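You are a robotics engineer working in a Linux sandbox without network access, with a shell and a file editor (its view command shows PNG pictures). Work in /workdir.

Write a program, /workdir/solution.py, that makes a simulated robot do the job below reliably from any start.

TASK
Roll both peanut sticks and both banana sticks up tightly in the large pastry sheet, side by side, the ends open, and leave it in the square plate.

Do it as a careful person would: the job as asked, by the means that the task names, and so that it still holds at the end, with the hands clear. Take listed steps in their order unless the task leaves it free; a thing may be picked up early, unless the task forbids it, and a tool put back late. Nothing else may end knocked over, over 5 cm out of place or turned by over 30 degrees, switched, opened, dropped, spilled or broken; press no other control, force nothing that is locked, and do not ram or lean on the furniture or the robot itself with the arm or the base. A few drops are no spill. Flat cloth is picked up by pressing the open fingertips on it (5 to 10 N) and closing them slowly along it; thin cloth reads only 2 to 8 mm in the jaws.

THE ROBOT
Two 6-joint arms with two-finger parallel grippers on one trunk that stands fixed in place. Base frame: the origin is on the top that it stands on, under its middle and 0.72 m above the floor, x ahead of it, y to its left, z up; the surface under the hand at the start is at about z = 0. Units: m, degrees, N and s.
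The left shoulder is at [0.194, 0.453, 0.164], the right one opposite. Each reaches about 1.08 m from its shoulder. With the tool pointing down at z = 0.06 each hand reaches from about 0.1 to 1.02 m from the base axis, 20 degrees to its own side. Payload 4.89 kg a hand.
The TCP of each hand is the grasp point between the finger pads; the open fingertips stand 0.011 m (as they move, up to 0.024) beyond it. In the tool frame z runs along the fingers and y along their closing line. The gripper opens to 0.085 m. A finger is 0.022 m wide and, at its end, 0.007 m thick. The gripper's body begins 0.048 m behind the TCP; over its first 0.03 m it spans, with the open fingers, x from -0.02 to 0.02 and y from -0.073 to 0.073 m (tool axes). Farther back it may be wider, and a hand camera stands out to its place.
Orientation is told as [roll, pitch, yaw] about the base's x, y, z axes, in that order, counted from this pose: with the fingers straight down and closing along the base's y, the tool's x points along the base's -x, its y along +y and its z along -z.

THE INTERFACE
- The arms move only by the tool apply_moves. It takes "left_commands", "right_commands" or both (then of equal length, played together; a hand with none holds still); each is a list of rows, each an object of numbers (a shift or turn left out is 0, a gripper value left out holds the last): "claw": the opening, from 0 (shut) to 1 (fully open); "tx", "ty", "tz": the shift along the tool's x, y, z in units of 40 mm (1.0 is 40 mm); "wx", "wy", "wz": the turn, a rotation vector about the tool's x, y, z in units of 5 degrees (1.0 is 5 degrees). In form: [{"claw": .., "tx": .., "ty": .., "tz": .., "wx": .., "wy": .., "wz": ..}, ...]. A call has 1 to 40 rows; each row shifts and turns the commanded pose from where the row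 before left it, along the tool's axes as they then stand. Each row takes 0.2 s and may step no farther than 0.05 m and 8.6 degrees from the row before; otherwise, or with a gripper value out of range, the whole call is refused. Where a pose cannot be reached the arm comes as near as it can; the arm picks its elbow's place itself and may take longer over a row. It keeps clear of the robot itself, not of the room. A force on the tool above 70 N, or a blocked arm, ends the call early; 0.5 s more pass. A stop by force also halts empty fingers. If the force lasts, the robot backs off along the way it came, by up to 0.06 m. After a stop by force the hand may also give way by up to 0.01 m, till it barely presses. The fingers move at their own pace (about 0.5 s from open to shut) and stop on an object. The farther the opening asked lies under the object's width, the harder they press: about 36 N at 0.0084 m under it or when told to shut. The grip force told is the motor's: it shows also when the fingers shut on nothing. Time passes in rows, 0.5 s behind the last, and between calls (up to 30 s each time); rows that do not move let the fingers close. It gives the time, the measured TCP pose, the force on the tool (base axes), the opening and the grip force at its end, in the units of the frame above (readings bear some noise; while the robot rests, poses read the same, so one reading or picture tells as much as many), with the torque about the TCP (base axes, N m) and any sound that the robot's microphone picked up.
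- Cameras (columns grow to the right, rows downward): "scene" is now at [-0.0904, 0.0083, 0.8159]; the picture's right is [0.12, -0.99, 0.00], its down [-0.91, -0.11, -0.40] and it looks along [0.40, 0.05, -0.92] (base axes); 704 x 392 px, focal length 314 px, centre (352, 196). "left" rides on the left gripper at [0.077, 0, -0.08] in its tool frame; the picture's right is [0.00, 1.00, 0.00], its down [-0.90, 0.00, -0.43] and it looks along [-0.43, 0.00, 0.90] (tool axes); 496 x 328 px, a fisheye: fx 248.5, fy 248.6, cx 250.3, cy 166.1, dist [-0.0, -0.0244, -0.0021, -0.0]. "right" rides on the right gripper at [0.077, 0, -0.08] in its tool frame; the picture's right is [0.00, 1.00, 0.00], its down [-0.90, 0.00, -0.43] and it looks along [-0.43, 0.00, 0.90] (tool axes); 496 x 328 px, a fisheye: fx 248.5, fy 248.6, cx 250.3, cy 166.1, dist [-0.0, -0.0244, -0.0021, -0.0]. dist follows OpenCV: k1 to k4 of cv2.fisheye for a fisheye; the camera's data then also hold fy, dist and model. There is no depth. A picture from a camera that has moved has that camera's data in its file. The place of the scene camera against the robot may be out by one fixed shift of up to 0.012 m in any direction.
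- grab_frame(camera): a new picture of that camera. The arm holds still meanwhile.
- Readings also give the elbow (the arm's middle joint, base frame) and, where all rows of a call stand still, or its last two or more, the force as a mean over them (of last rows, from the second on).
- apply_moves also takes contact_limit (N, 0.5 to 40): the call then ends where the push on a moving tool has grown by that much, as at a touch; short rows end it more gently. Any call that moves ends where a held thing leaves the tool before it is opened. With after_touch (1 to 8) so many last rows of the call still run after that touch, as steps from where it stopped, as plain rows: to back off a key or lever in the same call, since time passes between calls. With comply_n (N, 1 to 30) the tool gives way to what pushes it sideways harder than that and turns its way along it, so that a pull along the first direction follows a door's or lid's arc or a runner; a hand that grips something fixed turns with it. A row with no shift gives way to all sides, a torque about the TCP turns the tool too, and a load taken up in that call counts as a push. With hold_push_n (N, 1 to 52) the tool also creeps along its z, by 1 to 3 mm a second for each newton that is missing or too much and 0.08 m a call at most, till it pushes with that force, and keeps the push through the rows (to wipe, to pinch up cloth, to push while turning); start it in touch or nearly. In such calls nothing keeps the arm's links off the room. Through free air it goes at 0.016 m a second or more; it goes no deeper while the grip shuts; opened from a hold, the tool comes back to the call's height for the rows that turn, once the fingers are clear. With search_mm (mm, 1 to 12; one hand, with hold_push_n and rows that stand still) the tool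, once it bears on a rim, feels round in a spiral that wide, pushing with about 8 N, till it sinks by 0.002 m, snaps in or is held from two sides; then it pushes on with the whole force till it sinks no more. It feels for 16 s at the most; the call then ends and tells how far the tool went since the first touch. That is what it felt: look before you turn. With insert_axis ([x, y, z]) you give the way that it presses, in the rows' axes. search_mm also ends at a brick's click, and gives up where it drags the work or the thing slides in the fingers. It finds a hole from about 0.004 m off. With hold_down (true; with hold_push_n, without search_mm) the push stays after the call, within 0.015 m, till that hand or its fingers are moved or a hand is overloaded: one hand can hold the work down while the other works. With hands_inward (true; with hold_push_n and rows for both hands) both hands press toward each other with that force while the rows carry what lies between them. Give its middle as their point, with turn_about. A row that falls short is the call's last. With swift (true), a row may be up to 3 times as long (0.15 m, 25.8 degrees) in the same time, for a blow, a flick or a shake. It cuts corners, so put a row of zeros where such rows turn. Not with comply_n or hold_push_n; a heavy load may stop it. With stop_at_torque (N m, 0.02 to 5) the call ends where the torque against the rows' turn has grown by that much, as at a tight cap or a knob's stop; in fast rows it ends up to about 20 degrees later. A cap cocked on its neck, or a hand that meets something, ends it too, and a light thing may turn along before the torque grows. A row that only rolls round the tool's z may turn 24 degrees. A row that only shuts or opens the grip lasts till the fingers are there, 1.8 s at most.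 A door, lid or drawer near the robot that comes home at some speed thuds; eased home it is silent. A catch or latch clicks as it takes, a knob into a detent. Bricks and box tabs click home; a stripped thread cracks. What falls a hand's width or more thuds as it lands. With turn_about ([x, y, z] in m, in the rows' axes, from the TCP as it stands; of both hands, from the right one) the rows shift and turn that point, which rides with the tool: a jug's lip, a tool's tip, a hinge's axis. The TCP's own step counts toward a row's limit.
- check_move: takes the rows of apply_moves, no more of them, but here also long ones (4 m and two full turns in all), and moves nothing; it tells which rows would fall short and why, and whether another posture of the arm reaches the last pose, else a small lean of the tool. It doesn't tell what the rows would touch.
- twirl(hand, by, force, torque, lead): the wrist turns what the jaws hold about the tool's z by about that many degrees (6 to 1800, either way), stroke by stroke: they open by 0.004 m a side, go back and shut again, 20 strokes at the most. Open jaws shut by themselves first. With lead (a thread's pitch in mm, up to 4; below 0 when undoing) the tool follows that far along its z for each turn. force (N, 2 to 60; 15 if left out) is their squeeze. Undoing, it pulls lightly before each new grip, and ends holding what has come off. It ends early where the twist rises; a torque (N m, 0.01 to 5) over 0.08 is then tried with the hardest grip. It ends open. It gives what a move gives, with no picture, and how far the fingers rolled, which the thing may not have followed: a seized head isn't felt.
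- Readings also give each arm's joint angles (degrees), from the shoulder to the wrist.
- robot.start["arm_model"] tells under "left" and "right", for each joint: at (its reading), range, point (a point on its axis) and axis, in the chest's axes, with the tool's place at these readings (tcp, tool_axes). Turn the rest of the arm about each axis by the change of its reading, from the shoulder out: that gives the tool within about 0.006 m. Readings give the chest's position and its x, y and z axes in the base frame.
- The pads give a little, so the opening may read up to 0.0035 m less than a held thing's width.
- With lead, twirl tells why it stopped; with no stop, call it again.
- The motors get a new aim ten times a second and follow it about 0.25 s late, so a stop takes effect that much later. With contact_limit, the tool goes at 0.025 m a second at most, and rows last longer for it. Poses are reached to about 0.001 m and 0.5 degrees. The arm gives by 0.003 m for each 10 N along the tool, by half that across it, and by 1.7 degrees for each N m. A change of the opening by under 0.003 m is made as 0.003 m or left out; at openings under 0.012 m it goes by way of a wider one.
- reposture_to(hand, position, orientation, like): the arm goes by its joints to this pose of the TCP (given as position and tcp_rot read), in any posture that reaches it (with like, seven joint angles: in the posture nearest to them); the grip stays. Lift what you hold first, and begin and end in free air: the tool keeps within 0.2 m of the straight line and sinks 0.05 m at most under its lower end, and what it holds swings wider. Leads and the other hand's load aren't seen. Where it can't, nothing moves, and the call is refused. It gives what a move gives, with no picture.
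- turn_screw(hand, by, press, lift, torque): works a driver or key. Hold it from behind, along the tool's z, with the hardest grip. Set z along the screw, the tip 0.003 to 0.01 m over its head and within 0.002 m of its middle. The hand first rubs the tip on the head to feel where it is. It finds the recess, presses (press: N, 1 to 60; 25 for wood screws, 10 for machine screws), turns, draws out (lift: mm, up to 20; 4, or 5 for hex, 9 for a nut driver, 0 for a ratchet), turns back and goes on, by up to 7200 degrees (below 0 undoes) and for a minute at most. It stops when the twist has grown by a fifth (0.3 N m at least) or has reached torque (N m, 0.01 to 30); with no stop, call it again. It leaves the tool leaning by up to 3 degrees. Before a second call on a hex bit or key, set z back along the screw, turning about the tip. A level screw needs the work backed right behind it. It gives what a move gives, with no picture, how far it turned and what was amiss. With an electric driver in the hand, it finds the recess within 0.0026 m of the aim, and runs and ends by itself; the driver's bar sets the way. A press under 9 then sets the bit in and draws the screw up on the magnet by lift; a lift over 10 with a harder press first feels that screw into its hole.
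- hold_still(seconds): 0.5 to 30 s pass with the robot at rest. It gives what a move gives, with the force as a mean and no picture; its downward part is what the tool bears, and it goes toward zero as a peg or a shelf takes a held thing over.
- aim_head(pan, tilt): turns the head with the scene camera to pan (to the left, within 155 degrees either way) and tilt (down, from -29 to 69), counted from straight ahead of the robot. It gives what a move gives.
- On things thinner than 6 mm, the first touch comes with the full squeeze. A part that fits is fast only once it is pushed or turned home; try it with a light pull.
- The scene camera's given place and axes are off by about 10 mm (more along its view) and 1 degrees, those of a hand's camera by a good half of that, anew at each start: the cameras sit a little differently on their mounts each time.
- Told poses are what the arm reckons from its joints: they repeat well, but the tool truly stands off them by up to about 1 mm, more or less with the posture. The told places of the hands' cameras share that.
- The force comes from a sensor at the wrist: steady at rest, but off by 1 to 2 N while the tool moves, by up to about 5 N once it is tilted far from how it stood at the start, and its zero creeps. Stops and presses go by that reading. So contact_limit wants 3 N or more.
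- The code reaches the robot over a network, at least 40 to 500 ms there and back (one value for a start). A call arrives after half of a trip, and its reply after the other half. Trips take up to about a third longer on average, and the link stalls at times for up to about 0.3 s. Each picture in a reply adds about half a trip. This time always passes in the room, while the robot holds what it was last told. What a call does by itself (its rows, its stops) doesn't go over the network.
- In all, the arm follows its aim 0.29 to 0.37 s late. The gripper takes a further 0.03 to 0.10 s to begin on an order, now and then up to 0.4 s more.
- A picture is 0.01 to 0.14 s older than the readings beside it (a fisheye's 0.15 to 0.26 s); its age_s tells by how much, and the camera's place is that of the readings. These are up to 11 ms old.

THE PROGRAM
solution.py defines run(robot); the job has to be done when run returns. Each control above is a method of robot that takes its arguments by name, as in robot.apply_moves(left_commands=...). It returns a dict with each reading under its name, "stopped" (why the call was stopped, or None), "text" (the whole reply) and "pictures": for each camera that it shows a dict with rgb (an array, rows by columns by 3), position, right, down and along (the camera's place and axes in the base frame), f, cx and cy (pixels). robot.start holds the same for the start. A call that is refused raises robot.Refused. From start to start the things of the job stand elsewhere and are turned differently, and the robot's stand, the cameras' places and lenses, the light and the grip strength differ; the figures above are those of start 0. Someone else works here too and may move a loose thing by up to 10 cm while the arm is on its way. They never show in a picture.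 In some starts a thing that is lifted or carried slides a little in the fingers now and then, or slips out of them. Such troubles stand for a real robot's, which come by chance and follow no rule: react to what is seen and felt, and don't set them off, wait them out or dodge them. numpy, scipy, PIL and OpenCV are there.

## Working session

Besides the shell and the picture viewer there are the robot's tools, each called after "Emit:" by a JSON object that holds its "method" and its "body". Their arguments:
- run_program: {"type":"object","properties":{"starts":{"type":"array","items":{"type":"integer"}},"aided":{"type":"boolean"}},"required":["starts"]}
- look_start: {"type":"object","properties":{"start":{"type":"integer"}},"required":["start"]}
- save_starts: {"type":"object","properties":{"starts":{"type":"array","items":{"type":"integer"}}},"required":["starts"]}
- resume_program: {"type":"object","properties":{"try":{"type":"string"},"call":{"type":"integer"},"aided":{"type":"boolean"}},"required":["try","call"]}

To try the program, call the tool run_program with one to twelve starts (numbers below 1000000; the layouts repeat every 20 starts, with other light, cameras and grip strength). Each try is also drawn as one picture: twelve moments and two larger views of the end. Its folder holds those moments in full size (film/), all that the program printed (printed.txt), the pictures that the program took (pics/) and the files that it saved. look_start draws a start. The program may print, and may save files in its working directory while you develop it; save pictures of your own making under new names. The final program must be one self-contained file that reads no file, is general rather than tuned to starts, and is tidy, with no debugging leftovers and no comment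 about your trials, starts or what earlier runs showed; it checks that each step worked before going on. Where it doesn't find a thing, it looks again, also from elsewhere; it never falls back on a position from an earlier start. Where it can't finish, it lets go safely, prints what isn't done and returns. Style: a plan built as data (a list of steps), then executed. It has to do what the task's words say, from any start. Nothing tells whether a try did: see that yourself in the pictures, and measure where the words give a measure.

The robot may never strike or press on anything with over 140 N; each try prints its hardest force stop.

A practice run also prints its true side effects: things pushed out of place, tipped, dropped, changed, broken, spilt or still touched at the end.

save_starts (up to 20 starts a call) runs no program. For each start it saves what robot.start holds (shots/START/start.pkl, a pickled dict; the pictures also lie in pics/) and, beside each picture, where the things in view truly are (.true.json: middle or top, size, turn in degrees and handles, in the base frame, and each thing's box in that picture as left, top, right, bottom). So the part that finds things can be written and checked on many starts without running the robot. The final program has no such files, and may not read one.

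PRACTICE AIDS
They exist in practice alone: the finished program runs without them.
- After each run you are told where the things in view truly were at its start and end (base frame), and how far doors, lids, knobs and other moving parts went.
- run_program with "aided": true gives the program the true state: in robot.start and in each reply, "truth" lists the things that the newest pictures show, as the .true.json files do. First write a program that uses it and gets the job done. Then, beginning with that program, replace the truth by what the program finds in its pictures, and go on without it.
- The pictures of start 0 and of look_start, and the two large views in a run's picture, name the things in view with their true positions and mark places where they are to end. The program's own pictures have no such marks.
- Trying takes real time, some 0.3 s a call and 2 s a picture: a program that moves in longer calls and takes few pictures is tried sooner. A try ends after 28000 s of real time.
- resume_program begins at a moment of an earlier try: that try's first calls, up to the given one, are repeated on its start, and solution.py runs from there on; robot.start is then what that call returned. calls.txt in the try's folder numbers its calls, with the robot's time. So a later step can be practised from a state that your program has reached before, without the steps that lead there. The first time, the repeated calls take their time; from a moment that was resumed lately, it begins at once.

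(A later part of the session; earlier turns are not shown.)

```bash
cd /workdir; cat dev/s/d_job.py
```

```text
# --------------------------------------------------------------------------------------------- job

def side_by_side(sticks):
    """The rectangle around two sticks that lie so that one grip takes both, else None."""
    first, second = sticks
    skew = nearest(second.yaw - first.yaw, 0)
    pair = Box((first.centre + second.centre) / 2, nearest(first.yaw + skew / 2, 0), STICK_LENGTH, 0)
    along, across = pair.local(first.centre)
    if abs(skew) > 16 or abs(along) > 4 or abs(across) > 28 or abs(first.centre[2] - second.centre[2]) > 2:
        return None
    return pair._replace(width=2 * abs(across) + STICK_WIDTH + 11 * sin(abs(skew)))


class Job:
    """What is known about the work, and the steps. A step looks, acts and raises Failed if it didn't work."""

    def __init__(self, robot):
        self.robot = robot
        self.hand = Hand(robot, 'left')
        self.attempt = 0
        self.board = self.plate = self.sheet = self.pile = self.roll = self.landing = None
        self.has_lip = False
        self.stick_places = {}
        self.stiffness = 4.3  # of the jaws in N/mm; measured when they first shut on the sheet

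    # ---- looking

    def search(self, what, finder, point, distance, yaw):
        """Look at a point, and again from other sides and from higher up, until the finder succeeds."""
        for aside, swing, farther in ((0, 0, 0), (30, -25, 25), (-30, 20, 25), (0, 0, 110), (0, -70, 110)):
            view = self.hand.look_at(point + aside * heading(yaw + 90), distance + farther, yaw + swing)
            found = view and finder(view)
            if found:
                return found
        raise Failed(f'{what} is not to be seen')

    def scene_views(self):
        yield View(self.robot.start['pictures']['scene'])
        for pan in (0, 35, -35):
            self.robot.aim_head(pan=pan, tilt=60)
            view = View(self.robot.grab_frame(camera='scene')['pictures']['scene'])
            self.robot.aim_head(**HEAD_ASIDE)
            yield view

    def look_over_board(self, what, finder):
        return self.search(what, finder, self.board.point(0, -30), 165, self.board.yaw)

    def see_sheet(self):
        """Measure the board and the spread sheet, whose lip is counted as if it lay flat."""
        def finder(view):
            chart = Chart(view, self.board.centre, BOARD, 260)
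            board = find_board(chart, self.board)
            sheet = board and find_sheet(chart, board.centre)
            return sheet and (board, *sheet)

        self.board, sheet, self.has_lip = self.look_over_board('the spread sheet', finder)
        if not self.has_lip:
            sheet = sheet._replace(yaw=nearest(sheet.yaw, self.board.yaw + 60))
        folded = np.clip(SHEET_LENGTH - sheet.length, 0, LIP_LOSS * self.has_lip)
        self.sheet = sheet._replace(centre=sheet.point(folded / 2), length=sheet.length + folded)

    def overhang(self, end):
        return -self.board.local(end)[1] - self.board.width / 2

    def from_hanging_end(self):
        return Section(self.sheet.point(-self.sheet.length / 2), self.sheet.yaw)

    def see_sticks(self, kind, near, count=2):
        """So many sticks of a kind, the nearest to a point, from close above them if they lie together."""
        def on_pile(bar):
            return SHEET + STICK_WIDTH if kind == 'banana' and self.pile and self.pile.outside(bar.centre) < 2 else None

        def finder(view):
            sticks = find_sticks(Chart(view, near, near[2] + STICK_SIGHT, 330), kind, on_pile)
            return len(sticks) >= count and sorted(sticks, key=lambda stick: apart(stick.centre, near))[:count]

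        for _ in range(3):
            sticks = self.search(f'a {kind} stick', finder, near, 110, self.board.yaw / 2)
            middle = np.mean([stick.centre for stick in sticks], 0)
            if apart(middle, near) < 25:
                break
            near = middle
        return sticks

    def see_pile(self):
        """How far the pastry reaches to the hanging end and to the lip's side of the pile, and how bare its top is."""
        def finder(view):
            chart = Chart(view, self.pile.centre, PILE_TOP - 3)
            outline = pastry_outline(chart, self.pile.centre)
            if outline is None:
                return None
            along, across = self.pile.local(outline)
            low, high = np.percentile(across[abs(along) < 25], [10, 90])
            top = self.pile._replace(length=70, width=22).outside(chart.places) < 0
            return -low, high, chart.mask('peanut', 'banana')[top].mean()

        return self.search('the pastry', finder, self.pile.centre, 140, self.pile.yaw)

    def see_end(self, side):
        """How far from the pile's middle the sheet ends on the lip's side (1) or on the other (-1)."""
        def finder(view):
            outline = pastry_outline(Chart(view, self.pile.centre, BOARD - 1), self.pile.centre)
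            along, across = np.zeros((2, 0)) if outline is None else self.pile.local(outline)
            edge = abs(across[(abs(along) < 14) & (side * across > 0)])
            return len(edge) > 10 and np.median(edge[edge > edge.max() - 12])

        return self.search("the sheet's end", finder, self.pile.point(0, 70 * side), 140, self.pile.yaw)

    def see_roll(self, near):
        def finder(view):
            return find_roll(Chart(view, near.centre, near.centre[2] + 30, 330), near.centre, 260)

        for _ in range(3):
            roll = self.search('a closed roll', finder, near.centre, 140, nearest(near.yaw, -30))
            ground = BOARD if self.board.outside(roll.centre) < 10 else FLOOR * (self.plate.outside(roll.centre) < 0)
            roll = roll._replace(centre=raised(roll.centre, ground), yaw=nearest(roll.yaw, near.yaw))
            if apart(roll.centre, near.centre) < 25:
                break
            near = roll
        return roll

    # ---- handling

    def squeeze(self, pose, opening, least, most):
        """Close on something until the jaws press within the given forces; returns the opening."""
        for _ in range(6):
            self.hand.move(pose(opening, rows=3))
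            if least <= self.hand.grip <= most:
                return opening
            opening += np.clip((self.hand.grip - (least + most) / 2) / self.stiffness * 0.8, -1.5, 2)
            self.hand.move(pose(opening + 5, rows=2))  # the jaws make no small steps
        raise Failed('the jaws found no gentle hold')

    def descend(self, aim, slack):
        """Lower the hand to the aim. A touch within the slack above it ends the way; returns by how much."""
        if self.hand.move(aim._replace(pace=5.0), contact_limit=9):
            return 0.0
        early = self.hand.aim.position[2] - aim.position[2] + 1.5
        if early > slack:
            raise Failed('something is in the way of the fingers')
        return early

    def shift_sticks(self, kind, count, bundle, goal):
        """Take one stick or a pair, which the jaws push together, and lay it down at the goal."""
        hand, width = self.hand, count * STICK_WIDTH
        wide = min(OPEN, bundle.width + 9)
        nearer = nearest(bundle.yaw, goal.yaw)
        lifted = raised(bundle.centre, max(bundle.centre[2], goal.centre[2]) + 45)
        for yaw, lean in product((nearer, nearest(nearer + 180, -50, 360)), (20, 28, 36, 44)):
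            high = corners_at(lifted, yaw, lean, wide)
            over = corners_at(goal.centre + 42 * UP, goal.yaw, lean, wide)
            if hand.reaches(*hand.route(high), corners_at(bundle.centre, yaw, lean, wide), high, over):
                break
        else:
            raise Failed('the sticks are out of reach')
        hand.move(*hand.route(high), corners_at(bundle.centre + 24 * UP, yaw, lean, wide))
        low = bundle.centre + 2.2 * UP
        low = low + self.descend(corners_at(low, yaw, lean, wide), 9) * UP
        pose = partial(corners_at, low, yaw, lean)
        hand.move(*map(pose, np.linspace(wide - 4, width + 2, int((wide - width) / 4.6) + 1)))
        opening = self.squeeze(pose, count * STICK_GRIP[kind], 1.5, 6.5)
        if abs(hand.width - width) > 3:
            raise Failed('the jaws did not get the sticks')
        down = partial(corners_at, goal.centre + 2.7 * UP, goal.yaw, lean)
        if not hand.move(corners_at(lifted, yaw, lean, opening, pace=15),
                         corners_at(goal.centre + 42 * UP, goal.yaw, lean, opening), down(opening, pace=10),
                         holding=True):
            raise Failed('the sticks slipped from the fingers')
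        hand.move(down(width + 6, rows=3), corners_at(goal.centre + 52 * UP, goal.yaw, lean, width + 6, pace=15))

    def pair_up(self, kind, sticks):
        """Bring two sticks that lie apart next to each other on the free part of the sheet."""
        section = self.from_hanging_end()
        slots = [Box(section.origin + distance * heading(section.yaw) + SHEET * UP, section.yaw - 90, 0, 0)
                 for distance in (32, 60)]
        sticks = sorted(sticks, key=lambda stick: apart(stick.centre, slots[0].centre))
        slots.sort(key=lambda slot: -apart(slot.centre, sticks[1].centre))
        for stick, slot in zip(sticks, slots):
            stick, = self.see_sticks(kind, stick.centre, 1)
            self.shift_sticks(kind, 1, stick._replace(width=STICK_WIDTH + 4), slot)
        self.stick_places[kind] = (slots[0].centre + slots[1].centre) / 2

    def slide_sheet(self, goal, angle):
        """Press two fingertips on the sheet's middle, and move and turn it with them."""
        hand = self.hand
        middle, shift = raised(self.sheet.centre, SHEET), raised(goal - self.sheet.centre, 0)
        if abs(angle) > 45:  # one turn, about the point that stays in place, does both
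            middle, shift = middle + shift / 2 + np.cross(UP, shift) / 2 * cos(angle / 2) / sin(angle / 2), 0 * shift
        elif abs(angle) < 6:  # a sheet that is pulled does not buckle
            lead = 30 * np.sign(shift @ heading(self.sheet.yaw)) * heading(self.sheet.yaw)
            middle, shift = middle + lead, shift + turn(UP, angle) @ lead - lead
        yaw = nearest(self.sheet.yaw + 90, -45 - angle / 2)
        angle += np.clip(0.2 * angle, -6.5, 6.5)  # the sheet lags a little behind the fingers
        pose = partial(tips_at, axes=pointing(yaw), opening=50)
        hand.move(*hand.route(pose(middle + 45 * UP)), pose(middle + 5 * UP, pace=25), pose(middle - 1.7 * UP, rows=2))
        start, rows = hand.aim, max(2, abs(angle) / 24)
        hand.move(*(Aim(start.position + shift * part, turn(UP, angle * part) @ start.axes, 50, rows, 3.0)
                    for part in (1 / 3, 2 / 3, 1)), hold_push_n=6)
        hand.move(tips_at(middle + shift + 40 * UP, pointing(yaw + angle), 50, pace=20))

    def clasp_pile(self, shift=0.0):
        """Press the pile together from both sides, and slide it that far across itself."""
        section = Section(self.pile.centre, self.pile.yaw + 90)
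        z = SHEET + 2.5
        self.hand.move(*self.hand.route(section.at(0, 50, 45)))
        self.descend(section.at(0, z, 45), 0)
        self.hand.move(section.at(0, z, 40), section.at(0, z, 36))
        opening = self.squeeze(partial(section.at, 0, z), 2 * STICK_WIDTH - 0.2, 1.0, 7)
        width = self.hand.width
        self.hand.move(section.at(shift, z, opening, pace=3.0), section.at(shift, z, 39, rows=2),
                       section.at(shift, 60, 39, pace=16))
        self.pile = self.pile._replace(centre=self.pile.point(0, shift))
        if abs(width - 2 * STICK_WIDTH) > 3.5:
            raise Failed('the sticks do not lie close together')

    def scoop(self, section):
        """Slip one finger under the hanging end, lift it and shut the jaws on it."""
        under = partial(section.at, finger=-1)
        way = [(-5, 2.3, -20, 2), (2, 2.4, -20, 3), (2.5, 6, -23, 1), (3.5, 10, -27, 1), (7, 14, -31, 1), (11, 16, -35, 1)]
        self.hand.move(*self.hand.route(section.at(5, 70, 22, -10)), under(-6, 30, 22, -20), under(-5, 8, 22, -20, pace=20))
        self.hand.move(*(under(distance, z, 22, tilt, rows=rows) for distance, z, tilt, rows in way),
                       *(under(12, 16, opening, -35) for opening in (16, 10, 5, 0, 0)))
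        self.stiffness = np.clip(self.hand.grip / 8.4, 2, 6)

    def pinch_lip(self, section):
        """Shut the upright jaws on the standing lip."""
        self.hand.move(*self.hand.route(section.at(12, 60, 26)), section.at(12, 30, 26), section.at(12, 11, 26, rows=3),
                       *(section.at(distance, 11, opening)
                         for distance, opening in ((12.5, 18), (13, 11), (14, 5), (LIP, 0), (LIP, 0))))

    def pluck(self, section):
        """Pick up an end that lies flat: push its edge into a loop with one finger and shut on that."""
        hand, outer = self.hand, partial(section.at, finger=-1)
        hand.move(*hand.route(outer(-4, 60, 40, -4)), outer(-4, 14, 40, -4), outer(-4, BOARD, 40, -4, rows=2))
        hand.move(hand.aim._replace(position=hand.aim.position + 12 * heading(section.yaw), rows=4), hold_push_n=3)
        hand.move(*(outer(distance, SHEET + 0.7, opening)
                    for distance, opening in ((8, 40), (10, 30), (12, 20), (14, 12), (16, 7), (18, 3), (20, 0), (20, 0))))

    def wind(self, section, held, top, tilt):
        """Swing the end that is held at that distance up and round the pile, keeping it taut, and let go."""
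        hand = self.hand
        side = section.distance(self.pile.centre) - STICK_WIDTH
        radius = side - held
        way = [section.at(side - radius * cos(angle), SHEET + radius * sin(angle), 0, tilt * (1 - angle / 88))
               for angle in (12, 24, 36, 48, 60, 72, 88)]
        radius -= top - SHEET - 1  # from here on it bends round the pile's upper edge
        z = top + (8.5 if radius < 35 else 4)
        last = np.degrees(np.arccos((z - top) / radius))
        distance = side + radius * sin(last)
        for tilt in (60, 52, 45, 39, 33, 26, 20, 14, 8):
            if hand.reaches(section.at(side, 70, 0), section.at(distance + 3, z, 0, tilt + 1)):
                break
        way += [section.at(side + radius * sin(angle), top + radius * cos(angle), 0, tilt * angle / last)
                for angle in np.linspace(0, last, 9)[1:]]
        hand.move(*way)
        away = [section.at(distance, z, opening, tilt, 1) for opening in (7, 14)]
        if tilt > 40:
            away += [section.at(distance + 16 * sin(tilt - 10), z + 16 * cos(tilt - 10), 14, tilt - 5, 1, rows=3),
                     section.at(distance + 10, 75, 14)]
        else:
            away += [section.at(distance - 8, z + 13, 28, tilt / 2, -1, rows=3), section.at(distance - 8, 66, 40, 0, -1, rows=3)]
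        hand.move(*away)

    def clasp_roll(self, section, z, near, far, slack=0.0):
        """Come down on both sides of the roll, at those distances, and close the jaws on it loosely."""
        middle, wide = (far - near) / 2, near + far
        self.hand.move(*self.hand.route(section.at(middle, 60, wide)), section.at(middle, 48, wide))
        z += self.descend(section.at(middle, z, wide), slack)
        parts = np.linspace(1, 0, int((wide - LOOSE) / 4) + 1)[1:]
        self.hand.move(*(section.at(middle * part, z, LOOSE + (wide - LOOSE) * part) for part in parts),
                       section.at(0, z, LOOSE))
        return z

    def release_roll(self, section, z):
        """Open so wide that no finger brushes the flap up, and rise."""
        self.hand.move(section.at(0, z, 46), section.at(2, z, 60, rows=2), section.at(2, 60, 60, pace=16))

    def let_go(self):
        """Set down what the jaws hold, open them and rise clear."""
        hand = self.hand
        if hand.holds() and hand.width > 8:
            hand.move(hand.aim._replace(position=raised(hand.aim.position, 25), pace=5.0), contact_limit=5)
        loose = hand.aim._replace(opening=min(OPEN, max(hand.aim.opening, hand.width) + 8), rows=2)
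        hand.move(loose, loose._replace(position=raised(loose.position, max(loose.position[2], 110)), pace=15.0))

    # ---- the steps

    def take_position(self):
        """Bring the left hand in over the table and swing the right arm round out of its way."""
        x, y, z = self.hand.aim.position
        places = []
        if y > 720:  # beyond the screen that stands beside the table: clear its rail and go over it
            y = max(y, 990) if z < 380 else y
            places = [(x, y, z), (x, y, 470)]
        places += [(420, 500, 470 if places else max(z, 260)), (380, 250, 260)]
        self.robot.aim_head(**HEAD_ASIDE)
        right = Hand(self.robot, 'right')
        right.move(Aim(np.array([280, -190, 340]), pointing(-20)),
                   *(Aim([60, -420, 340] + 285 * heading(angle), pointing(-20)) for angle in range(65, 146, 20)))
        self.hand.move(*(Aim(np.array(place, float), pointing(0)) for place in places))

    def survey(self):
        """Find the board and the plate, and calibrate the hand's camera on the board."""
        for view in self.scene_views():
            self.board = spot_board(Chart(view, [380, 0], BOARD, 450))
            self.plate = find_plate(Chart(view, [380, 0], RIM, 450))
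            if self.board and self.plate:
                break
        else:
            raise Failed('the board and the plate are not to be seen')
        rough = self.board
        board = self.search('the board', lambda view: spot_board(Chart(view, rough.centre, BOARD, 260)),
                            rough.centre, 215, rough.yaw)
        views = []
        for aside, swing, z in ((0, -180, 190), (0, -90, 150), (-55, 0, 170), (55, 0, 200)):
            aim = Aim(raised(board.point(0, aside), z + 15 * self.attempt), pointing(board.yaw + swing))
            if self.hand.reaches(*self.hand.route(aim)):
                views.append(self.hand.look_from(aim))
        result = calibrate(views, board.centre)
        if result is None:
            raise Failed('the views of the board do not agree')
        self.hand.mount, self.board = result

    def find_filling(self):
        """Note roughly where the sticks lie, looking round the board if need be."""
        for azimuth, distance in ((90, 55), (90, 150), (45, 150), (-90, 120), (-45, 150), (0, 100)):
            point = self.board.centre + distance * heading(self.board.yaw + azimuth)
            view = self.hand.look_at(point, 190, self.board.yaw)
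            for kind in {'peanut', 'banana'} - set(self.stick_places) if view else ():
                sticks = find_sticks(Chart(view, point, FLOOR + STICK_SIGHT, 330), kind, lambda bar: None)
                sticks = sorted(sticks, key=lambda stick: stick.centre[2] != FLOOR)[:2]
                if len(sticks) == 2:
                    self.stick_places[kind] = (sticks[0].centre + sticks[1].centre) / 2
            if len(self.stick_places) == 2:
                return
        raise Failed('the sticks are not all to be seen')

    def lay_sheet(self):
        """Slide the sheet until it lies across the board with a plain end hanging over the right edge."""
        for slides in range(6):
            self.see_sheet()
            end = self.sheet.point(-self.sheet.length / 2)
            angle = nearest(self.board.yaw + 90 - self.sheet.yaw, -60, 360)
            allowed = 1 if slides < 3 else 1.6
            if (abs(self.overhang(end) - OVERHANG) < 2.5 * allowed and abs(self.board.local(end)[0]) < 14 * allowed
                    and abs(angle) < (4 if self.has_lip else 7) * allowed):
                return
            length = min(self.sheet.length, SHEET_LENGTH)
            self.slide_sheet(self.board.point(0, (length - self.board.width) / 2 - OVERHANG), angle)
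        raise Failed('the sheet does not follow the fingers')

    def crimp_lip(self):
        """Fold the hanging end up so that it stays standing and can be gripped from above later."""
        if self.attempt:
            self.lay_sheet()
        if self.has_lip:
            return
        section = self.from_hanging_end()
        self.scoop(section)
        self.hand.move(section.at(14, 17, 0, -18, rows=3), section.at(15, 15, 0, rows=3),
                       section.at(15, BOARD, 0, rows=3), section.at(15, BOARD, 0, rows=2))
        self.hand.move(*(section.at(15, 10, opening) for opening in (0, 10, 26, 26)), section.at(15, 60, 26, rows=3))
        self.see_sheet()
        if not self.has_lip:
            raise Failed('the lip did not stay up')

    def lay_pair(self, kind, layer):
        """Lay both sticks of a kind side by side across the sheet, as the pile's lower or upper layer."""
        if layer == 0:
            if self.attempt:
                self.see_sheet()
            centre = self.sheet.point(self.sheet.length / 2 - INNER_FLAP - STICK_WIDTH)
            self.pile = Box(raised(centre, SHEET), nearest(self.sheet.yaw + 90, 0), STICK_LENGTH, 2 * STICK_WIDTH)
        goal = self.pile._replace(centre=self.pile.centre + layer * STICK_WIDTH * UP)
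        for moves in range(3):
            sticks = self.see_sticks(kind, self.stick_places[kind])
            self.stick_places[kind] = (sticks[0].centre + sticks[1].centre) / 2
            pair = side_by_side(sticks)
            if pair is None:
                self.pair_up(kind, sticks)
                continue
            along, across = goal.local(pair.centre)
            if abs(along) < 7 and abs(across) < 4.5 and pair.width < 42 and abs(nearest(pair.yaw - goal.yaw, 0)) < 7:
                return
            self.shift_sticks(kind, 2, pair, goal)
            self.stick_places[kind] = goal.centre
        raise Failed(f'the {kind} sticks do not lie on the pile yet')

    def wind_inner_flap(self):
        """Take the sheet by its lip and wind that end over the pile."""
        reach = self.see_end(1)
        if reach < 55:  # it has bunched up beside the pile
            section = Section(self.pile.centre, self.pile.yaw + 90)
            self.release_roll(section, self.clasp_roll(section, SHEET + 3, 24, reach + 5))
        elif self.attempt < 3:
            unfolded = np.clip(INNER_FLAP + STICK_WIDTH, reach, reach + LIP)
            section = Section(self.pile.point(0, unfolded), self.pile.yaw - 90)
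            self.pinch_lip(section)
            self.wind(section, LIP, PILE_TOP, 0)
        else:
            section = Section(self.pile.point(0, reach), self.pile.yaw - 90)
            self.pluck(section)
            self.wind(section, 20, PILE_TOP, 0)
        _, spread, bare = self.see_pile()
        if spread > 40 or bare > 0.6 and reach >= 55:
            raise Failed('the inner flap does not lie over the sticks')

    def wind_outer_flap(self):
        """Take the hanging end and wind it round the pile and the inner flap."""
        reach = self.see_end(-1)
        excess = self.overhang(self.pile.point(0, -reach)) - OVERHANG
        if reach > 85 and abs(excess) > (2 if self.attempt else 4):
            self.clasp_pile(excess)
            reach = self.see_end(-1)
        section = Section(self.pile.point(0, -reach), self.pile.yaw + 90)
        if self.overhang(section.origin) > 5 and self.attempt < 3:
            self.scoop(section)
            self.wind(section, 12, PILE_TOP + 1, -35)
        elif reach > 55:
            self.pluck(section)
            self.wind(section, 20, PILE_TOP + 1, 0)
        spread, _, bare = self.see_pile()
        if spread > 36 or bare > 0.6:
            raise Failed('the outer flap does not lie round the roll')
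        self.roll = self.pile._replace(centre=raised(self.pile.centre, BOARD))

    def close_roll(self):
        """Should the inner flap have fallen open meanwhile, wind it on the outside."""
        if self.see_pile()[1] > 48:
            self.roll = self.roll._replace(yaw=self.pile.yaw + 180)
            self.wind_inner_flap()

    def tighten(self):
        """Wipe the outer flap down near both ends of the roll, without a squeeze that would push the sticks out."""
        for along in (-40, 40):
            section = Section(self.roll.point(along), self.roll.yaw + 90)
            if self.hand.reaches(*self.hand.route(section.at(-3, 60, 56)), section.at(0, BOARD + 4, 36)):
                self.release_roll(section, self.clasp_roll(section, BOARD + 4, 31, WIPE))

    def choose_landing(self):
        """Find a place in the plate's well that keeps clear of what lies there already."""
        def finder(view):
            plate = find_plate(Chart(view, self.plate.centre, RIM, 280))
            return plate and (plate, plate_contents(Chart(view, plate.centre, FLOOR + 5), plate))

        self.plate, contents = self.search('the plate', finder, self.plate.centre, 230, -30)
        centre, yaw = self.plate.centre, -45
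        if len(contents):
            yaw = nearest(bearing(contents.mean(0) - centre) + 90, -30)
            gaps = Box(centre, yaw, 0, 0).local(contents)[1]
            centre = centre - np.sign(gaps.mean()) * np.clip(48 - abs(gaps).min(), 0, 16) * heading(yaw + 90)
        self.landing = Box(centre, yaw, 0, 0)

    def in_plate(self, roll):
        return apart(roll.centre, self.plate.centre) < 30

    def carry_roll(self, opening):
        """Carry the roll to its landing place, following the plate if that has been moved, and set it down."""
        def go(*way):
            if not self.hand.move(*way, holding=True):
                self.roll = Box(raised(self.hand.aim.position, FLOOR), self.hand.yaw, 0, 0)
                raise Failed('the roll slipped from the fingers')

        held = self.hand.aim._replace(opening=opening)
        lift = [held._replace(position=held.position + rise * UP, rows=rows) for rise, rows in ((8, 1), (48, 3))]
        for z in (60, 150, 60, 150):
            landing = Section(self.landing.centre, self.landing.yaw + 90)
            go(*lift, landing.at(0, z, opening), landing.at(0, z, opening))
            lift = []
            plate = find_plate(Chart(self.hand.look(), self.plate.centre, RIM, 300))
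            if plate and apart(plate.centre, self.plate.centre) < 15:
                break
            if plate:
                self.landing = self.landing._replace(centre=self.landing.centre + plate.centre - self.plate.centre)
                self.plate = self.plate._replace(centre=plate.centre)
        self.roll = self.landing
        landing = Section(self.landing.centre, self.landing.yaw + 90)
        go(landing.at(0, 25, opening), landing.at(0, FLOOR + 3.8, opening, pace=8))
        self.release_roll(landing, FLOOR + 3.8)

    def serve(self):
        """Clasp the roll in the middle, which also presses the outer flap home, and put it in the plate."""
        roll = self.see_roll(self.roll)
        if not self.in_plate(roll):
            untouched = self.attempt == 0 and apart(roll.centre, self.roll.centre) < 15
            self.roll = self.roll if untouched else roll
            section = Section(self.roll.centre, self.roll.yaw + 90)
            near = min(roll.width / 2 - section.distance(roll.centre) + 6, OPEN / 2)
            z = self.clasp_roll(section, self.roll.centre[2] + 4, max(near, 28), WIPE if untouched else near, 12)
            self.carry_roll(self.squeeze(partial(section.at, 0, z), 34.8 - 5 / self.stiffness, 3.2, 11))
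            roll = self.see_roll(self.roll)
        self.roll = roll
        if not self.in_plate(roll):
            raise Failed('the roll does not lie in the plate')

    def inspect(self):
        """Make sure that the roll has stayed closed."""
        self.roll = self.see_roll(self.roll) if self.attempt else self.roll
        if self.roll.width > WIDEST_ROLL:
            raise Failed('the roll has come open')


# -------------------------------------------------------------------------------------------- plan

Step = namedtuple('Step', 'title action arguments attempts')

PLAN = [
    Step('bring the arms into position', Job.take_position, (), 1),
    Step('find the board and the plate', Job.survey, (), 3),
    Step('find the sticks', Job.find_filling, (), 2),
    Step('lay the sheet across the board', Job.lay_sheet, (), 2),
    Step('crimp a lip into the hanging end', Job.crimp_lip, (), 4),
    Step('turn the sheet round', Job.lay_sheet, (), 2),
    Step('lay the peanut sticks on the sheet', Job.lay_pair, ('peanut', 0), 4),
    Step('lay the banana sticks on them', Job.lay_pair, ('banana', 1), 4),
    Step('press the sticks together', Job.clasp_pile, (), 2),
    Step('wind the inner flap round the sticks', Job.wind_inner_flap, (), 4),
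    Step('wind the outer flap round them', Job.wind_outer_flap, (), 4),
    Step('close the roll on both sides', Job.close_roll, (), 4),
    Step('tighten the roll', Job.tighten, (), 2),
    Step('find room in the plate', Job.choose_landing, (), 2),
    Step('put the roll in the plate', Job.serve, (), 5),
    Step('leave the roll tightly closed', Job.inspect, (), 2),
]


def carry_out(job, step):
    """Try a step until it works; after each failure the hand lets go and rises."""
    for job.attempt in range(step.attempts):
        try:
            step.action(job, *step.arguments)
            return True
        except (Failed, job.robot.Refused) as trouble:
            print(f'Could not {step.title}: {trouble}.')
        try:
            job.let_go()
        except (Failed, job.robot.Refused) as trouble:
            print(f'Could not draw back: {trouble}.')
    return False


def run(robot):
    job = Job(robot)
    for number, step in enumerate(PLAN):
        if not carry_out(job, step):
            print('Not done: ' + '; '.join(step.title for step in PLAN[number:]) + '.')
            return
    print('The roll lies in the plate.')
```

```bash
cd /workdir; cat dev/s/b_vision.py; cat dev/s/c_hand.py
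```

```text
# ------------------------------------------------------------------------------------------ vision

def is_green(hue, saturation, value):
    return saturation * (1 - abs(hue - 120) / 60) > np.where(value > 0.97, 0.045, 0.09)


# Tests on hue (degrees), saturation and value (0 to 1). Glare washes colours out, hence the second bounds.
COLOURS = {
    'board': lambda h, s, v: is_green(h, s, v) & (v > 0.15),
    'plate': lambda h, s, v: (abs(h - 197) < 19) & (s > 0.35) & (v > 0.2),
    'tray': lambda h, s, v: (abs(h - 255) < 32) & (s > 0.1) & (s < 0.62) & (v > 0.15),
    'peanut': lambda h, s, v: (abs(h - 23) < 11) & (s > 0.38) & (v > 0.2),
    'banana': lambda h, s, v: (abs(h - 50) < 14) & (s > np.where(v > 0.97, 0.24, 0.33)) & (v > 0.25),
    'sheet': lambda h, s, v: (s < np.where(abs(h - 45) < 30, 0.33, 0.16)) & ~is_green(h, s, v) & (v > 0.33),
}


class View:
    """A picture and the place of its camera, corrected by a shift and a turn in the camera's axes."""

    def __init__(self, picture, mount=np.zeros(6), hidden=()):
        self.picture, self.hidden = picture, hidden
        told = np.array([picture['right'], picture['down'], picture['along']], float).T
        self.origin = np.array(picture['position']) * 1000 + told @ mount[:3]
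        self.axes = told @ Rotation.from_rotvec(np.radians(mount[3:])).as_matrix()
        self.focal = np.array([picture['f'], picture.get('fy', picture['f'])])
        self.middle = np.array([picture['cx'], picture['cy']])
        self.angles = np.linspace(0, 1.45, 600)
        if picture.get('model') == 'fisheye':
            self.radii = self.angles * np.polyval([*picture['dist'][::-1], 1], self.angles ** 2)
        else:
            self.radii = np.tan(self.angles)

    def pixels(self, points):
        seen = (points - self.origin) @ self.axes
        aside = np.hypot(seen[..., 0], seen[..., 1]) + 1e-9
        radius = np.interp(np.arctan2(aside, seen[..., 2]), self.angles, self.radii)
        return self.middle + self.focal * seen[..., :2] * (radius / aside)[..., None]

    def points(self, pixels, z):
        """Where the rays through the pixels meet the level z."""
        flat = (pixels - self.middle) / self.focal
        radius = np.hypot(flat[..., 0], flat[..., 1]) + 1e-9
        angle = np.interp(radius, self.radii, self.angles)
        rays = np.concatenate([flat * (np.sin(angle) / radius)[..., None], np.cos(angle)[..., None]], -1)
        rays = rays @ self.axes.T
        return self.origin + rays * ((z - self.origin[2]) / rays[..., 2])[..., None]

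    def visible(self):
        """The pixels that show the room: inside the lens's circle and not behind a finger."""
        rows, columns = self.picture['rgb'].shape[:2]
        mask = np.zeros((rows, columns), np.uint8)
        mask[1:-1, 1:-1] = 1
        if self.picture.get('model') == 'fisheye':
            y, x = np.mgrid[:rows, :columns]
            mask[np.hypot(x - self.middle[0], y - self.middle[1]) > 0.98 * columns / 2] = 0
        for corners in self.hidden:
            cv2.fillConvexPoly(mask, cv2.convexHull(np.int32(self.pixels(corners))), 0)
        return mask


class Chart:
    """A view redrawn from straight above at the level z, one pixel to the mm, sorted by colour."""

    def __init__(self, view, centre, z, reach=200):
        self.view, self.z = view, z
        self.corner = np.asarray(centre[:2], float) - reach
        x, y = np.mgrid[:2 * reach, :2 * reach]
        self.places = np.dstack([x + self.corner[0], y + self.corner[1], np.full(x.shape, z)])
        source = np.float32(view.pixels(self.places))
        smooth = cv2.GaussianBlur(np.float32(view.picture['rgb']) / 255, (0, 0), 0.7)
        self.hsv = cv2.cvtColor(cv2.remap(smooth, source, None, cv2.INTER_LINEAR), cv2.COLOR_RGB2HSV)
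        self.visible = cv2.remap(view.visible(), source, None, cv2.INTER_NEAREST) > 0

    def mask(self, *colours):
        return np.any([COLOURS[colour](*cv2.split(self.hsv)) for colour in colours], 0) & self.visible

    def patches(self, mask, least, close=3, thin=3):
        """The mask's patches of at least that area, with gaps closed and slivers cut; largest first."""
        mask = np.uint8(mask)
        for operation, size in ((cv2.MORPH_CLOSE, close), (cv2.MORPH_OPEN, thin)):
            mask = cv2.morphologyEx(mask, operation, cv2.getStructuringElement(cv2.MORPH_ELLIPSE, (size, size)))
        _, labels, stats, _ = cv2.connectedComponentsWithStats(mask)
        areas = stats[:, cv2.CC_STAT_AREA]
        return [labels == i for i in np.argsort(-areas) if i and areas[i] >= least]

    def outline(self, patch):
        """The points of the patch's outer edge, where that is really seen."""
        contours, _ = cv2.findContours(np.uint8(patch), cv2.RETR_EXTERNAL, cv2.CHAIN_APPROX_NONE)
        y, x = max(contours, key=len)[:, 0].T
        clear = cv2.erode(np.uint8(self.visible), np.ones((7, 7)), borderValue=0)[x, y] > 0
        return self.places[x[clear], y[clear]]

    def seen_whole(self, patch):
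        return cv2.erode(np.uint8(self.visible), np.ones((5, 5)), borderValue=0)[patch].all()


def spot_board(chart):
    """The board roughly, from the green that shows on both sides of the sheet, or None."""
    greens = [chart.places[patch] for patch in chart.patches(chart.mask('board'), 1500, thin=9)]
    for first, second in combinations_with_replacement(greens, 2):
        box = box_around(np.vstack([first, second]), BOARD)
        if 170 < box.width and box.length < 250:
            return box.facing(0)
    return None


def board_outline(chart):
    """The outline of the board together with the sheet on it, or None."""
    green = chart.mask('board')
    for patch in chart.patches(chart.mask('board', 'sheet'), 15000, close=5, thin=15):
        box = box_around(chart.places[patch], chart.z)
        if 0.1 < green[patch].mean() < 0.8 and 150 < box.width and box.length < 300:
            return chart.outline(patch)
    return None


def find_board(chart, board):
    """Where a board of known size now lies, or None."""
    outline = board_outline(chart)
    if outline is None:
        return None
    rough = box_around(outline, BOARD)

    def made(x):
        return board._replace(centre=raised(x, BOARD), yaw=x[2])

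    fit = min((least_squares(lambda x: made(x).outside(outline), [*box.centre[:2], nearest(box.yaw, 0, 90)],
                             loss='cauchy') for box in (board, rough)), key=lambda fit: fit.cost)
    return made(fit.x) if np.mean(abs(fit.fun) < 4) > 0.5 else None


def calibrate(views, near):
    """How the camera truly sits on the hand, and the board: what makes all views agree. Else None."""
    sights = []
    for view in views:
        outline = board_outline(Chart(view, near, BOARD))
        if outline is not None:
            rough = box_around(outline, BOARD).facing(0)
            along, across = rough.local(outline)
            straight = (abs(along) < rough.length / 2 - 10) | (abs(across) < rough.width / 2 - 10)
            sights.append((view.picture, view.pixels(outline[straight][::3])))
    if len(sights) < 3:
        return None

    def board(x):
        return Box(raised(x[6:], BOARD), *x[8:])

    def misses(x):
        outlines = [View(picture, x[:6]).points(pixels, BOARD) for picture, pixels in sights]
        return np.concatenate([board(x).outside(np.vstack(outlines)), x[:3] / 4, x[3:6] / 0.4])

    fit = least_squares(misses, [0] * 6 + [*rough.centre[:2], *rough[1:]], loss='soft_l1')
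    return (fit.x[:6], board(fit.x)) if np.median(abs(fit.fun)) < 1 else None


def pastry_outline(chart, near, within=70):
    """The outline of the largest piece of pastry near a point, with whatever lies on it, or None."""
    for patch in chart.patches(chart.mask('sheet', 'peanut', 'banana'), 3500, close=9, thin=13):
        points = chart.places[patch]
        if np.hypot(*(points - near)[:, :2].T).min() < within and chart.mask('sheet')[patch].mean() > 0.5:
            outline = chart.outline(patch)
            if len(outline) > 200:
                return outline
    return None


def long_sides(outline):
    """The strip between the two parallel lines on which most of an outline lies."""
    middle = outline.mean(0)
    best = (0, None)
    for yaw in np.arange(0, 180, 1.0):
        votes, edges = np.histogram((outline - middle) @ heading(yaw + 90), np.arange(-150, 151))
        votes = np.convolve(votes, [1, 2, 2, 1], 'same')
        low, high = np.argmax(votes[:140]), 160 + np.argmax(votes[160:])
        if votes[low] * votes[high] > best[0]:
            centre = middle + heading(yaw + 90) * (edges[low] + edges[high]) / 2
            best = (votes[low] * votes[high], Box(centre, yaw, 0, high - low))
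    rough = best[1]
    sides = outline[abs(abs(rough.local(outline)[1]) - rough.width / 2) < 4]

    def made(x):
        return Box(rough.point(0, x[0]), x[1], 0, x[2])

    return made(least_squares(lambda x: abs(made(x).local(sides)[1]) - x[2] / 2, [0, rough.yaw, rough.width],
                              loss='cauchy', f_scale=0.7).x)


def with_ends(strip, outline):
    """The strip cut off where its middle line leaves the outline, or None if an end is hidden."""
    along, across = strip.local(outline)
    ends = [along[(abs(across) < 14) & (along * side > 0)] for side in (-1, 1)]
    if min(map(len, ends)) < 10:
        return None
    low, high = map(np.median, ends)
    return strip._replace(centre=strip.point((low + high) / 2), length=high - low)


def find_sheet(chart, near):
    """The spread sheet and whether it has a lip, to which its yaw then points; or None."""
    outline = pastry_outline(chart, near)
    sheet = None if outline is None else with_ends(long_sides(outline), outline)
    if sheet is None or not (105 < sheet.width < 145 and 160 < sheet.length < 225):
        return None
    along, across = sheet.local(outline)
    dents = []  # a lip stands farther in at its middle than near its corners
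    for side in (-1, 1):
        corners = side * along[(side * along > 60) & (abs(abs(across) - 0.38 * sheet.width) < 8)]
        dents.append(np.median(corners) - sheet.length / 2 if len(corners) else 0)
    return sheet._replace(yaw=sheet.yaw + 180 * (dents[0] > dents[1])), max(dents) > 3.5


def find_roll(chart, near, within):
    """The rolled-up sheet at its whole width, with any flap or stick that has come loose, or None."""
    for patch in chart.patches(chart.mask('sheet', 'peanut', 'banana'), 3500, close=7, thin=25):
        outline = chart.outline(patch)
        if chart.seen_whole(patch) and apart(outline.mean(0), near) < within:
            roll = with_ends(long_sides(outline), outline)
            if roll and roll.width > 30 and 100 < roll.length < 155:
                low, high = np.percentile(roll.local(outline)[1], [4, 96])
                return roll._replace(centre=roll.point(0, (low + high) / 2), width=high - low)
    return None


def find_plate(chart):
    """The plate's rim, fitted as a square with rounded corners, or None."""
    for patch in chart.patches(chart.mask('plate'), 15000, close=5, thin=9):
        outline = chart.outline(patch)
        hull = cv2.convexHull(np.float32(outline[:, :2]))
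        outline = outline[[cv2.pointPolygonTest(hull, tuple(point), True) < 3 for point in outline[:, :2]]]

        def misses(x):
            along, across = Box(raised(x, 0), x[2], 0, 0).local(outline)
            return (abs(along) ** x[4] + abs(across) ** x[4]) ** (1 / x[4]) - x[3] / 2

        rough = box_around(outline, chart.z)
        fit = min((least_squares(misses, [*rough.centre[:2], yaw, rough.length, 3], loss='cauchy', f_scale=2,
                                 bounds=([-np.inf] * 4 + [2.3], [np.inf] * 4 + [8])) for yaw in (0, 30, 60)),
                  key=lambda fit: fit.cost)
        if 200 < fit.x[3] < 340 and np.mean(abs(fit.fun) < 4) > 0.7:
            return Box(raised(fit.x, FLOOR), nearest(fit.x[2], 0, 90), fit.x[3], fit.x[3])
    return None


def plate_contents(chart, plate):
    """The points of the plate's well on which something lies."""
    well = np.hypot(*plate.local(chart.places)) < 0.36 * plate.length
    patches = chart.patches(well & chart.visible & ~chart.mask('plate'), 150, thin=5)
    return chart.places[np.any(patches, 0)] if patches else np.zeros((0, 3))


def stick_from(points):
    """The straight bar that a cloud of points makes."""
    middle = points.mean(0)
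    direction = np.linalg.eigh(np.cov(points[:, :2].T))[1][:, 1]
    bar = Box(middle, nearest(bearing(direction), 0), 0, 0)
    along, across = bar.local(points)
    low, high = np.percentile(along, [1, 99])
    return Box(bar.point((low + high) / 2), bar.yaw, (high - low) / 0.98, across.std() * 12 ** 0.5)


def two_sticks_from(points):
    """The two bars that best make up a cloud of points."""
    along, across = stick_from(points).local(points)
    choices = []
    for first in (across > 0, along > 0, along * across > 0):
        for _ in range(5):
            if not 0.2 < first.mean() < 0.8:
                break
            bars = [stick_from(points[first]), stick_from(points[~first])]
            out = [bar._replace(length=STICK_LENGTH - STICK_WIDTH, width=0).outside(points) for bar in bars]
            first = out[0] < out[1]
        else:
            choices.append((np.mean(np.minimum(*out) ** 2), bars))
    return min(choices, key=lambda choice: choice[0])[1] if choices else []


def ground_under(chart, stick):
    """The height of what a stick lies on, told from the colour around it."""
    ring = (abs(stick.outside(chart.places) - 6) < 3) & chart.visible
    shares = {FLOOR: chart.mask('tray')[ring].mean(), SHEET: chart.mask('board', 'sheet')[ring].mean(), 0.0: 0.2}
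    return max(shares, key=shares.get)


def find_sticks(chart, kind, ground_at):
    """All sticks of a kind that lie wholly in view; their centres are given on the ground under them."""
    bars = []
    for patch in chart.patches(chart.mask(kind), 600, close=7, thin=7):
        if chart.seen_whole(patch):
            points = chart.places[patch]
            whole = stick_from(points)
            single = whole.width < 1.5 * STICK_WIDTH and whole.length < 1.25 * STICK_LENGTH
            bars += [whole] if single else two_sticks_from(points)
    # A part of something longer in the same colours, such as a wooden handle, is no stick.
    longer = [patch for patch in chart.patches(chart.mask('peanut', 'banana'), 600, close=9, thin=5)
              if not chart.seen_whole(patch) or box_around(chart.places[patch], 0).length > 1.3 * STICK_LENGTH]
    sticks = []
    for bar in bars:
        if 0.82 < bar.length / STICK_LENGTH < 1.25 and 0.55 < bar.width / STICK_WIDTH < 1.5:
            ground = ground_at(bar) or ground_under(chart, bar)
            if ground or not any((bar.outside(chart.places[patch]) < 0).any() for patch in longer):
                centre = chart.view.points(chart.view.pixels(bar.centre), ground + STICK_SIGHT)
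                sticks.append(bar._replace(centre=raised(centre, ground)))
    return sticks


# ------------------------------------------------------------------------------------------ motion

# A pose of the TCP and an opening, to be reached in at least so many rows of at most so many mm.
Aim = namedtuple('Aim', 'position axes opening rows pace', defaults=(OPEN, 1, 40.0))


def pointing(yaw, lean=0.0):
    """The tool's axes with the fingers down; a lean tips the hand's body along the yaw."""
    return turn(UP, yaw) @ turn([0, 1, 0], lean) @ POINTING_DOWN


def finger_reach(opening):
    """How far the fingertips, which swing on links, stand beyond the TCP."""
    return np.sqrt(57.1 ** 2 - (opening / 2 - 5) ** 2) - 32.5


def tips_at(point, axes, opening, **timing):
    """The aim that puts the middle between the fingertips at the point."""
    return Aim(point - axes[:, 2] * finger_reach(opening), axes, opening, **timing)


def corners_at(point, yaw, lean, opening, **timing):
    """The aim that puts the lowest corners of the leaning fingers on both sides of the point."""
    axes = pointing(yaw, lean)
    return tips_at(point + 3 * heading(yaw) + 11 * axes[:, 0], axes, opening, **timing)


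class Section:
    """An upright plane in which the jaws open. Places in it are a distance along its yaw and a height."""

    def __init__(self, origin, yaw):
        self.origin, self.yaw = raised(origin, 0), yaw

    def distance(self, point):
        return (point - self.origin) @ heading(self.yaw)

    def at(self, distance, z, opening, tilt=0.0, finger=0, **timing):
        """The aim with the fingertips there; finger -1 or 1 puts the near or the far one there instead.

        A tilt tips the hand's body toward larger distances.
        """
        tipped = turn(heading(self.yaw + 90), tilt)
        point = self.origin + distance * heading(self.yaw) + z * UP
        point -= finger * opening / 2 * tipped @ heading(self.yaw)
        return tips_at(point, tipped @ pointing(nearest(self.yaw + 90, -30)), opening, **timing)


def split(start, way):
    """One aim for each row of a way."""
    steps = []
    for aim in way:
        shift = aim.position - start.position
        swing = Rotation.from_matrix(start.axes.T @ aim.axes).as_rotvec(degrees=True)
        most = 23 if np.allclose([*shift, *swing[:2]], 0, atol=1e-7) else 8.4
        count = int(np.ceil(max(aim.rows, np.linalg.norm(shift) / aim.pace, np.linalg.norm(swing) / most) - 1e-6))
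        for part in np.arange(1, count + 1) / count:
            axes = start.axes @ Rotation.from_rotvec(swing * part, degrees=True).as_matrix()
            steps.append(Aim(start.position + shift * part, axes, aim.opening))
        start = aim
    return steps


class Hand:
    """One arm, its gripper and its camera."""

    def __init__(self, robot, side):
        self.robot, self.side = robot, side
        self.mount = np.zeros(6)
        self.reply = robot.start
        self.aim = self.measured(OPEN)

    @property
    def width(self):
        return self.reply[f'{self.side}_width'] * 1000

    @property
    def grip(self):
        return self.reply[f'{self.side}_finger_force']

    @property
    def yaw(self):
        return nearest(bearing(self.aim.axes[:, 1]) - 90, -50, 360)

    def holds(self):
        return self.grip > 0.7 and self.width > 0.4

    def measured(self, opening):
        axes = Rotation.from_euler('xyz', self.reply[f'{self.side}_tcp_rot'], degrees=True).as_matrix()
        return Aim(np.array(self.reply[f'{self.side}_position']) * 1000, axes @ POINTING_DOWN, opening)

    def commands(self, steps):
        rows = []
        for last, step in zip([self.aim, *steps], steps):
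            shift = last.axes.T @ (step.position - last.position) / 40
            swing = Rotation.from_matrix(last.axes.T @ step.axes).as_rotvec(degrees=True) / 5
            values = np.round([*shift, *swing, np.clip(step.opening / OPEN, 0, 1)], 7).tolist()
            rows.append(dict(zip(('tx', 'ty', 'tz', 'wx', 'wy', 'wz', 'claw'), values)))
        return {f'{self.side}_commands': rows}

    def reaches(self, *way):
        steps = split(self.aim, way)
        steps = steps[::-int(np.ceil(len(steps) / 40))][::-1]
        return 'every row is in reach' in self.robot.check_move(**self.commands(steps))['text']

    def move(self, *way, holding=False, **options):
        """Follow a way. False if it ended early, at a touch or because what it was holding got lost."""
        steps = split(self.aim, way)
        for _ in range(12):
            batch, steps = steps[:40], steps[40:]
            self.reply = self.robot.apply_moves(**self.commands(batch), **options)
            stop, short = self.reply['stopped'], 'short by' in self.reply['text']
            row = re.search(r'row (\d+)', stop or '')
            done = min(int(row[1]), len(batch)) if row else len(batch)
            self.settle(batch[done - 1], bool(stop) or short or 'hold_push_n' in options)
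            if short:
                raise Failed('a pose was out of reach')
            if holding and not self.holds():
                return False
            if stop and 'left the tool' in stop:
                steps = split(self.aim, batch[done:] + steps)
            elif stop and 'contact_limit' in options:
                return False
            elif stop:
                raise Failed(stop)
            if not steps:
                return True
        raise Failed('the arm keeps stopping')

    def settle(self, aim, interrupted):
        """Keep track of the commanded pose, from which the next rows count."""
        measured = self.measured(aim.opening)
        free = np.linalg.norm(self.reply[f'{self.side}_contact_force']) < 2.5
        astray = (np.linalg.norm(measured.position - aim.position) > 0.9
                  or Rotation.from_matrix(measured.axes.T @ aim.axes).magnitude() > np.radians(0.9))
        self.aim = measured if interrupted or free and astray else aim

    def route(self, aim):
        """A way through free air to the aim, which turns the wrist the way round that its range allows."""
        here = self.aim._replace(opening=aim.opening, rows=1, pace=40.0)
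        way = [here._replace(position=raised(here.position, 85))] if here.position[2] < 75 else []
        swing = nearest(bearing(aim.axes[:, 1]) - 90, -50, 360) - self.yaw
        if abs(swing) > 100:
            way += [(way or [here])[0]._replace(axes=turn(UP, swing * part) @ here.axes) for part in (0.5, 1)]
        return [*way, aim]

    def look(self):
        """A picture from the hand's camera, without the parts that the fingers hide."""
        position, axes = self.aim[:2]
        reach, half = finger_reach(self.width), self.width / 2
        profile = ((0, reach), (9, reach), (-2, reach - 36), (24, reach - 36), (20, -50), (-18, -50))
        fingers = [position + np.array([(x, side * (half + y), z) for x in (-12, 12) for y, z in profile]) @ axes.T
                   for side in (-1, 1)]
        return View(self.robot.grab_frame(camera=self.side)['pictures'][self.side], self.mount, fingers)

    def look_from(self, aim):
        """Go there, come to rest and look."""
        self.move(*self.route(aim), aim._replace(rows=2))
        return self.look()

    def look_at(self, point, distance, yaw):
        """Look down on a point, leaning the hand where the arm needs the room; None if out of reach."""
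        for lean in (0, 20, 28, 36, 44):
            axes = pointing(yaw, lean)
            aim = Aim(point - axes @ [12, 0, distance], axes)
            if self.reaches(*self.route(aim)):
                return self.look_from(aim)
        return None
```

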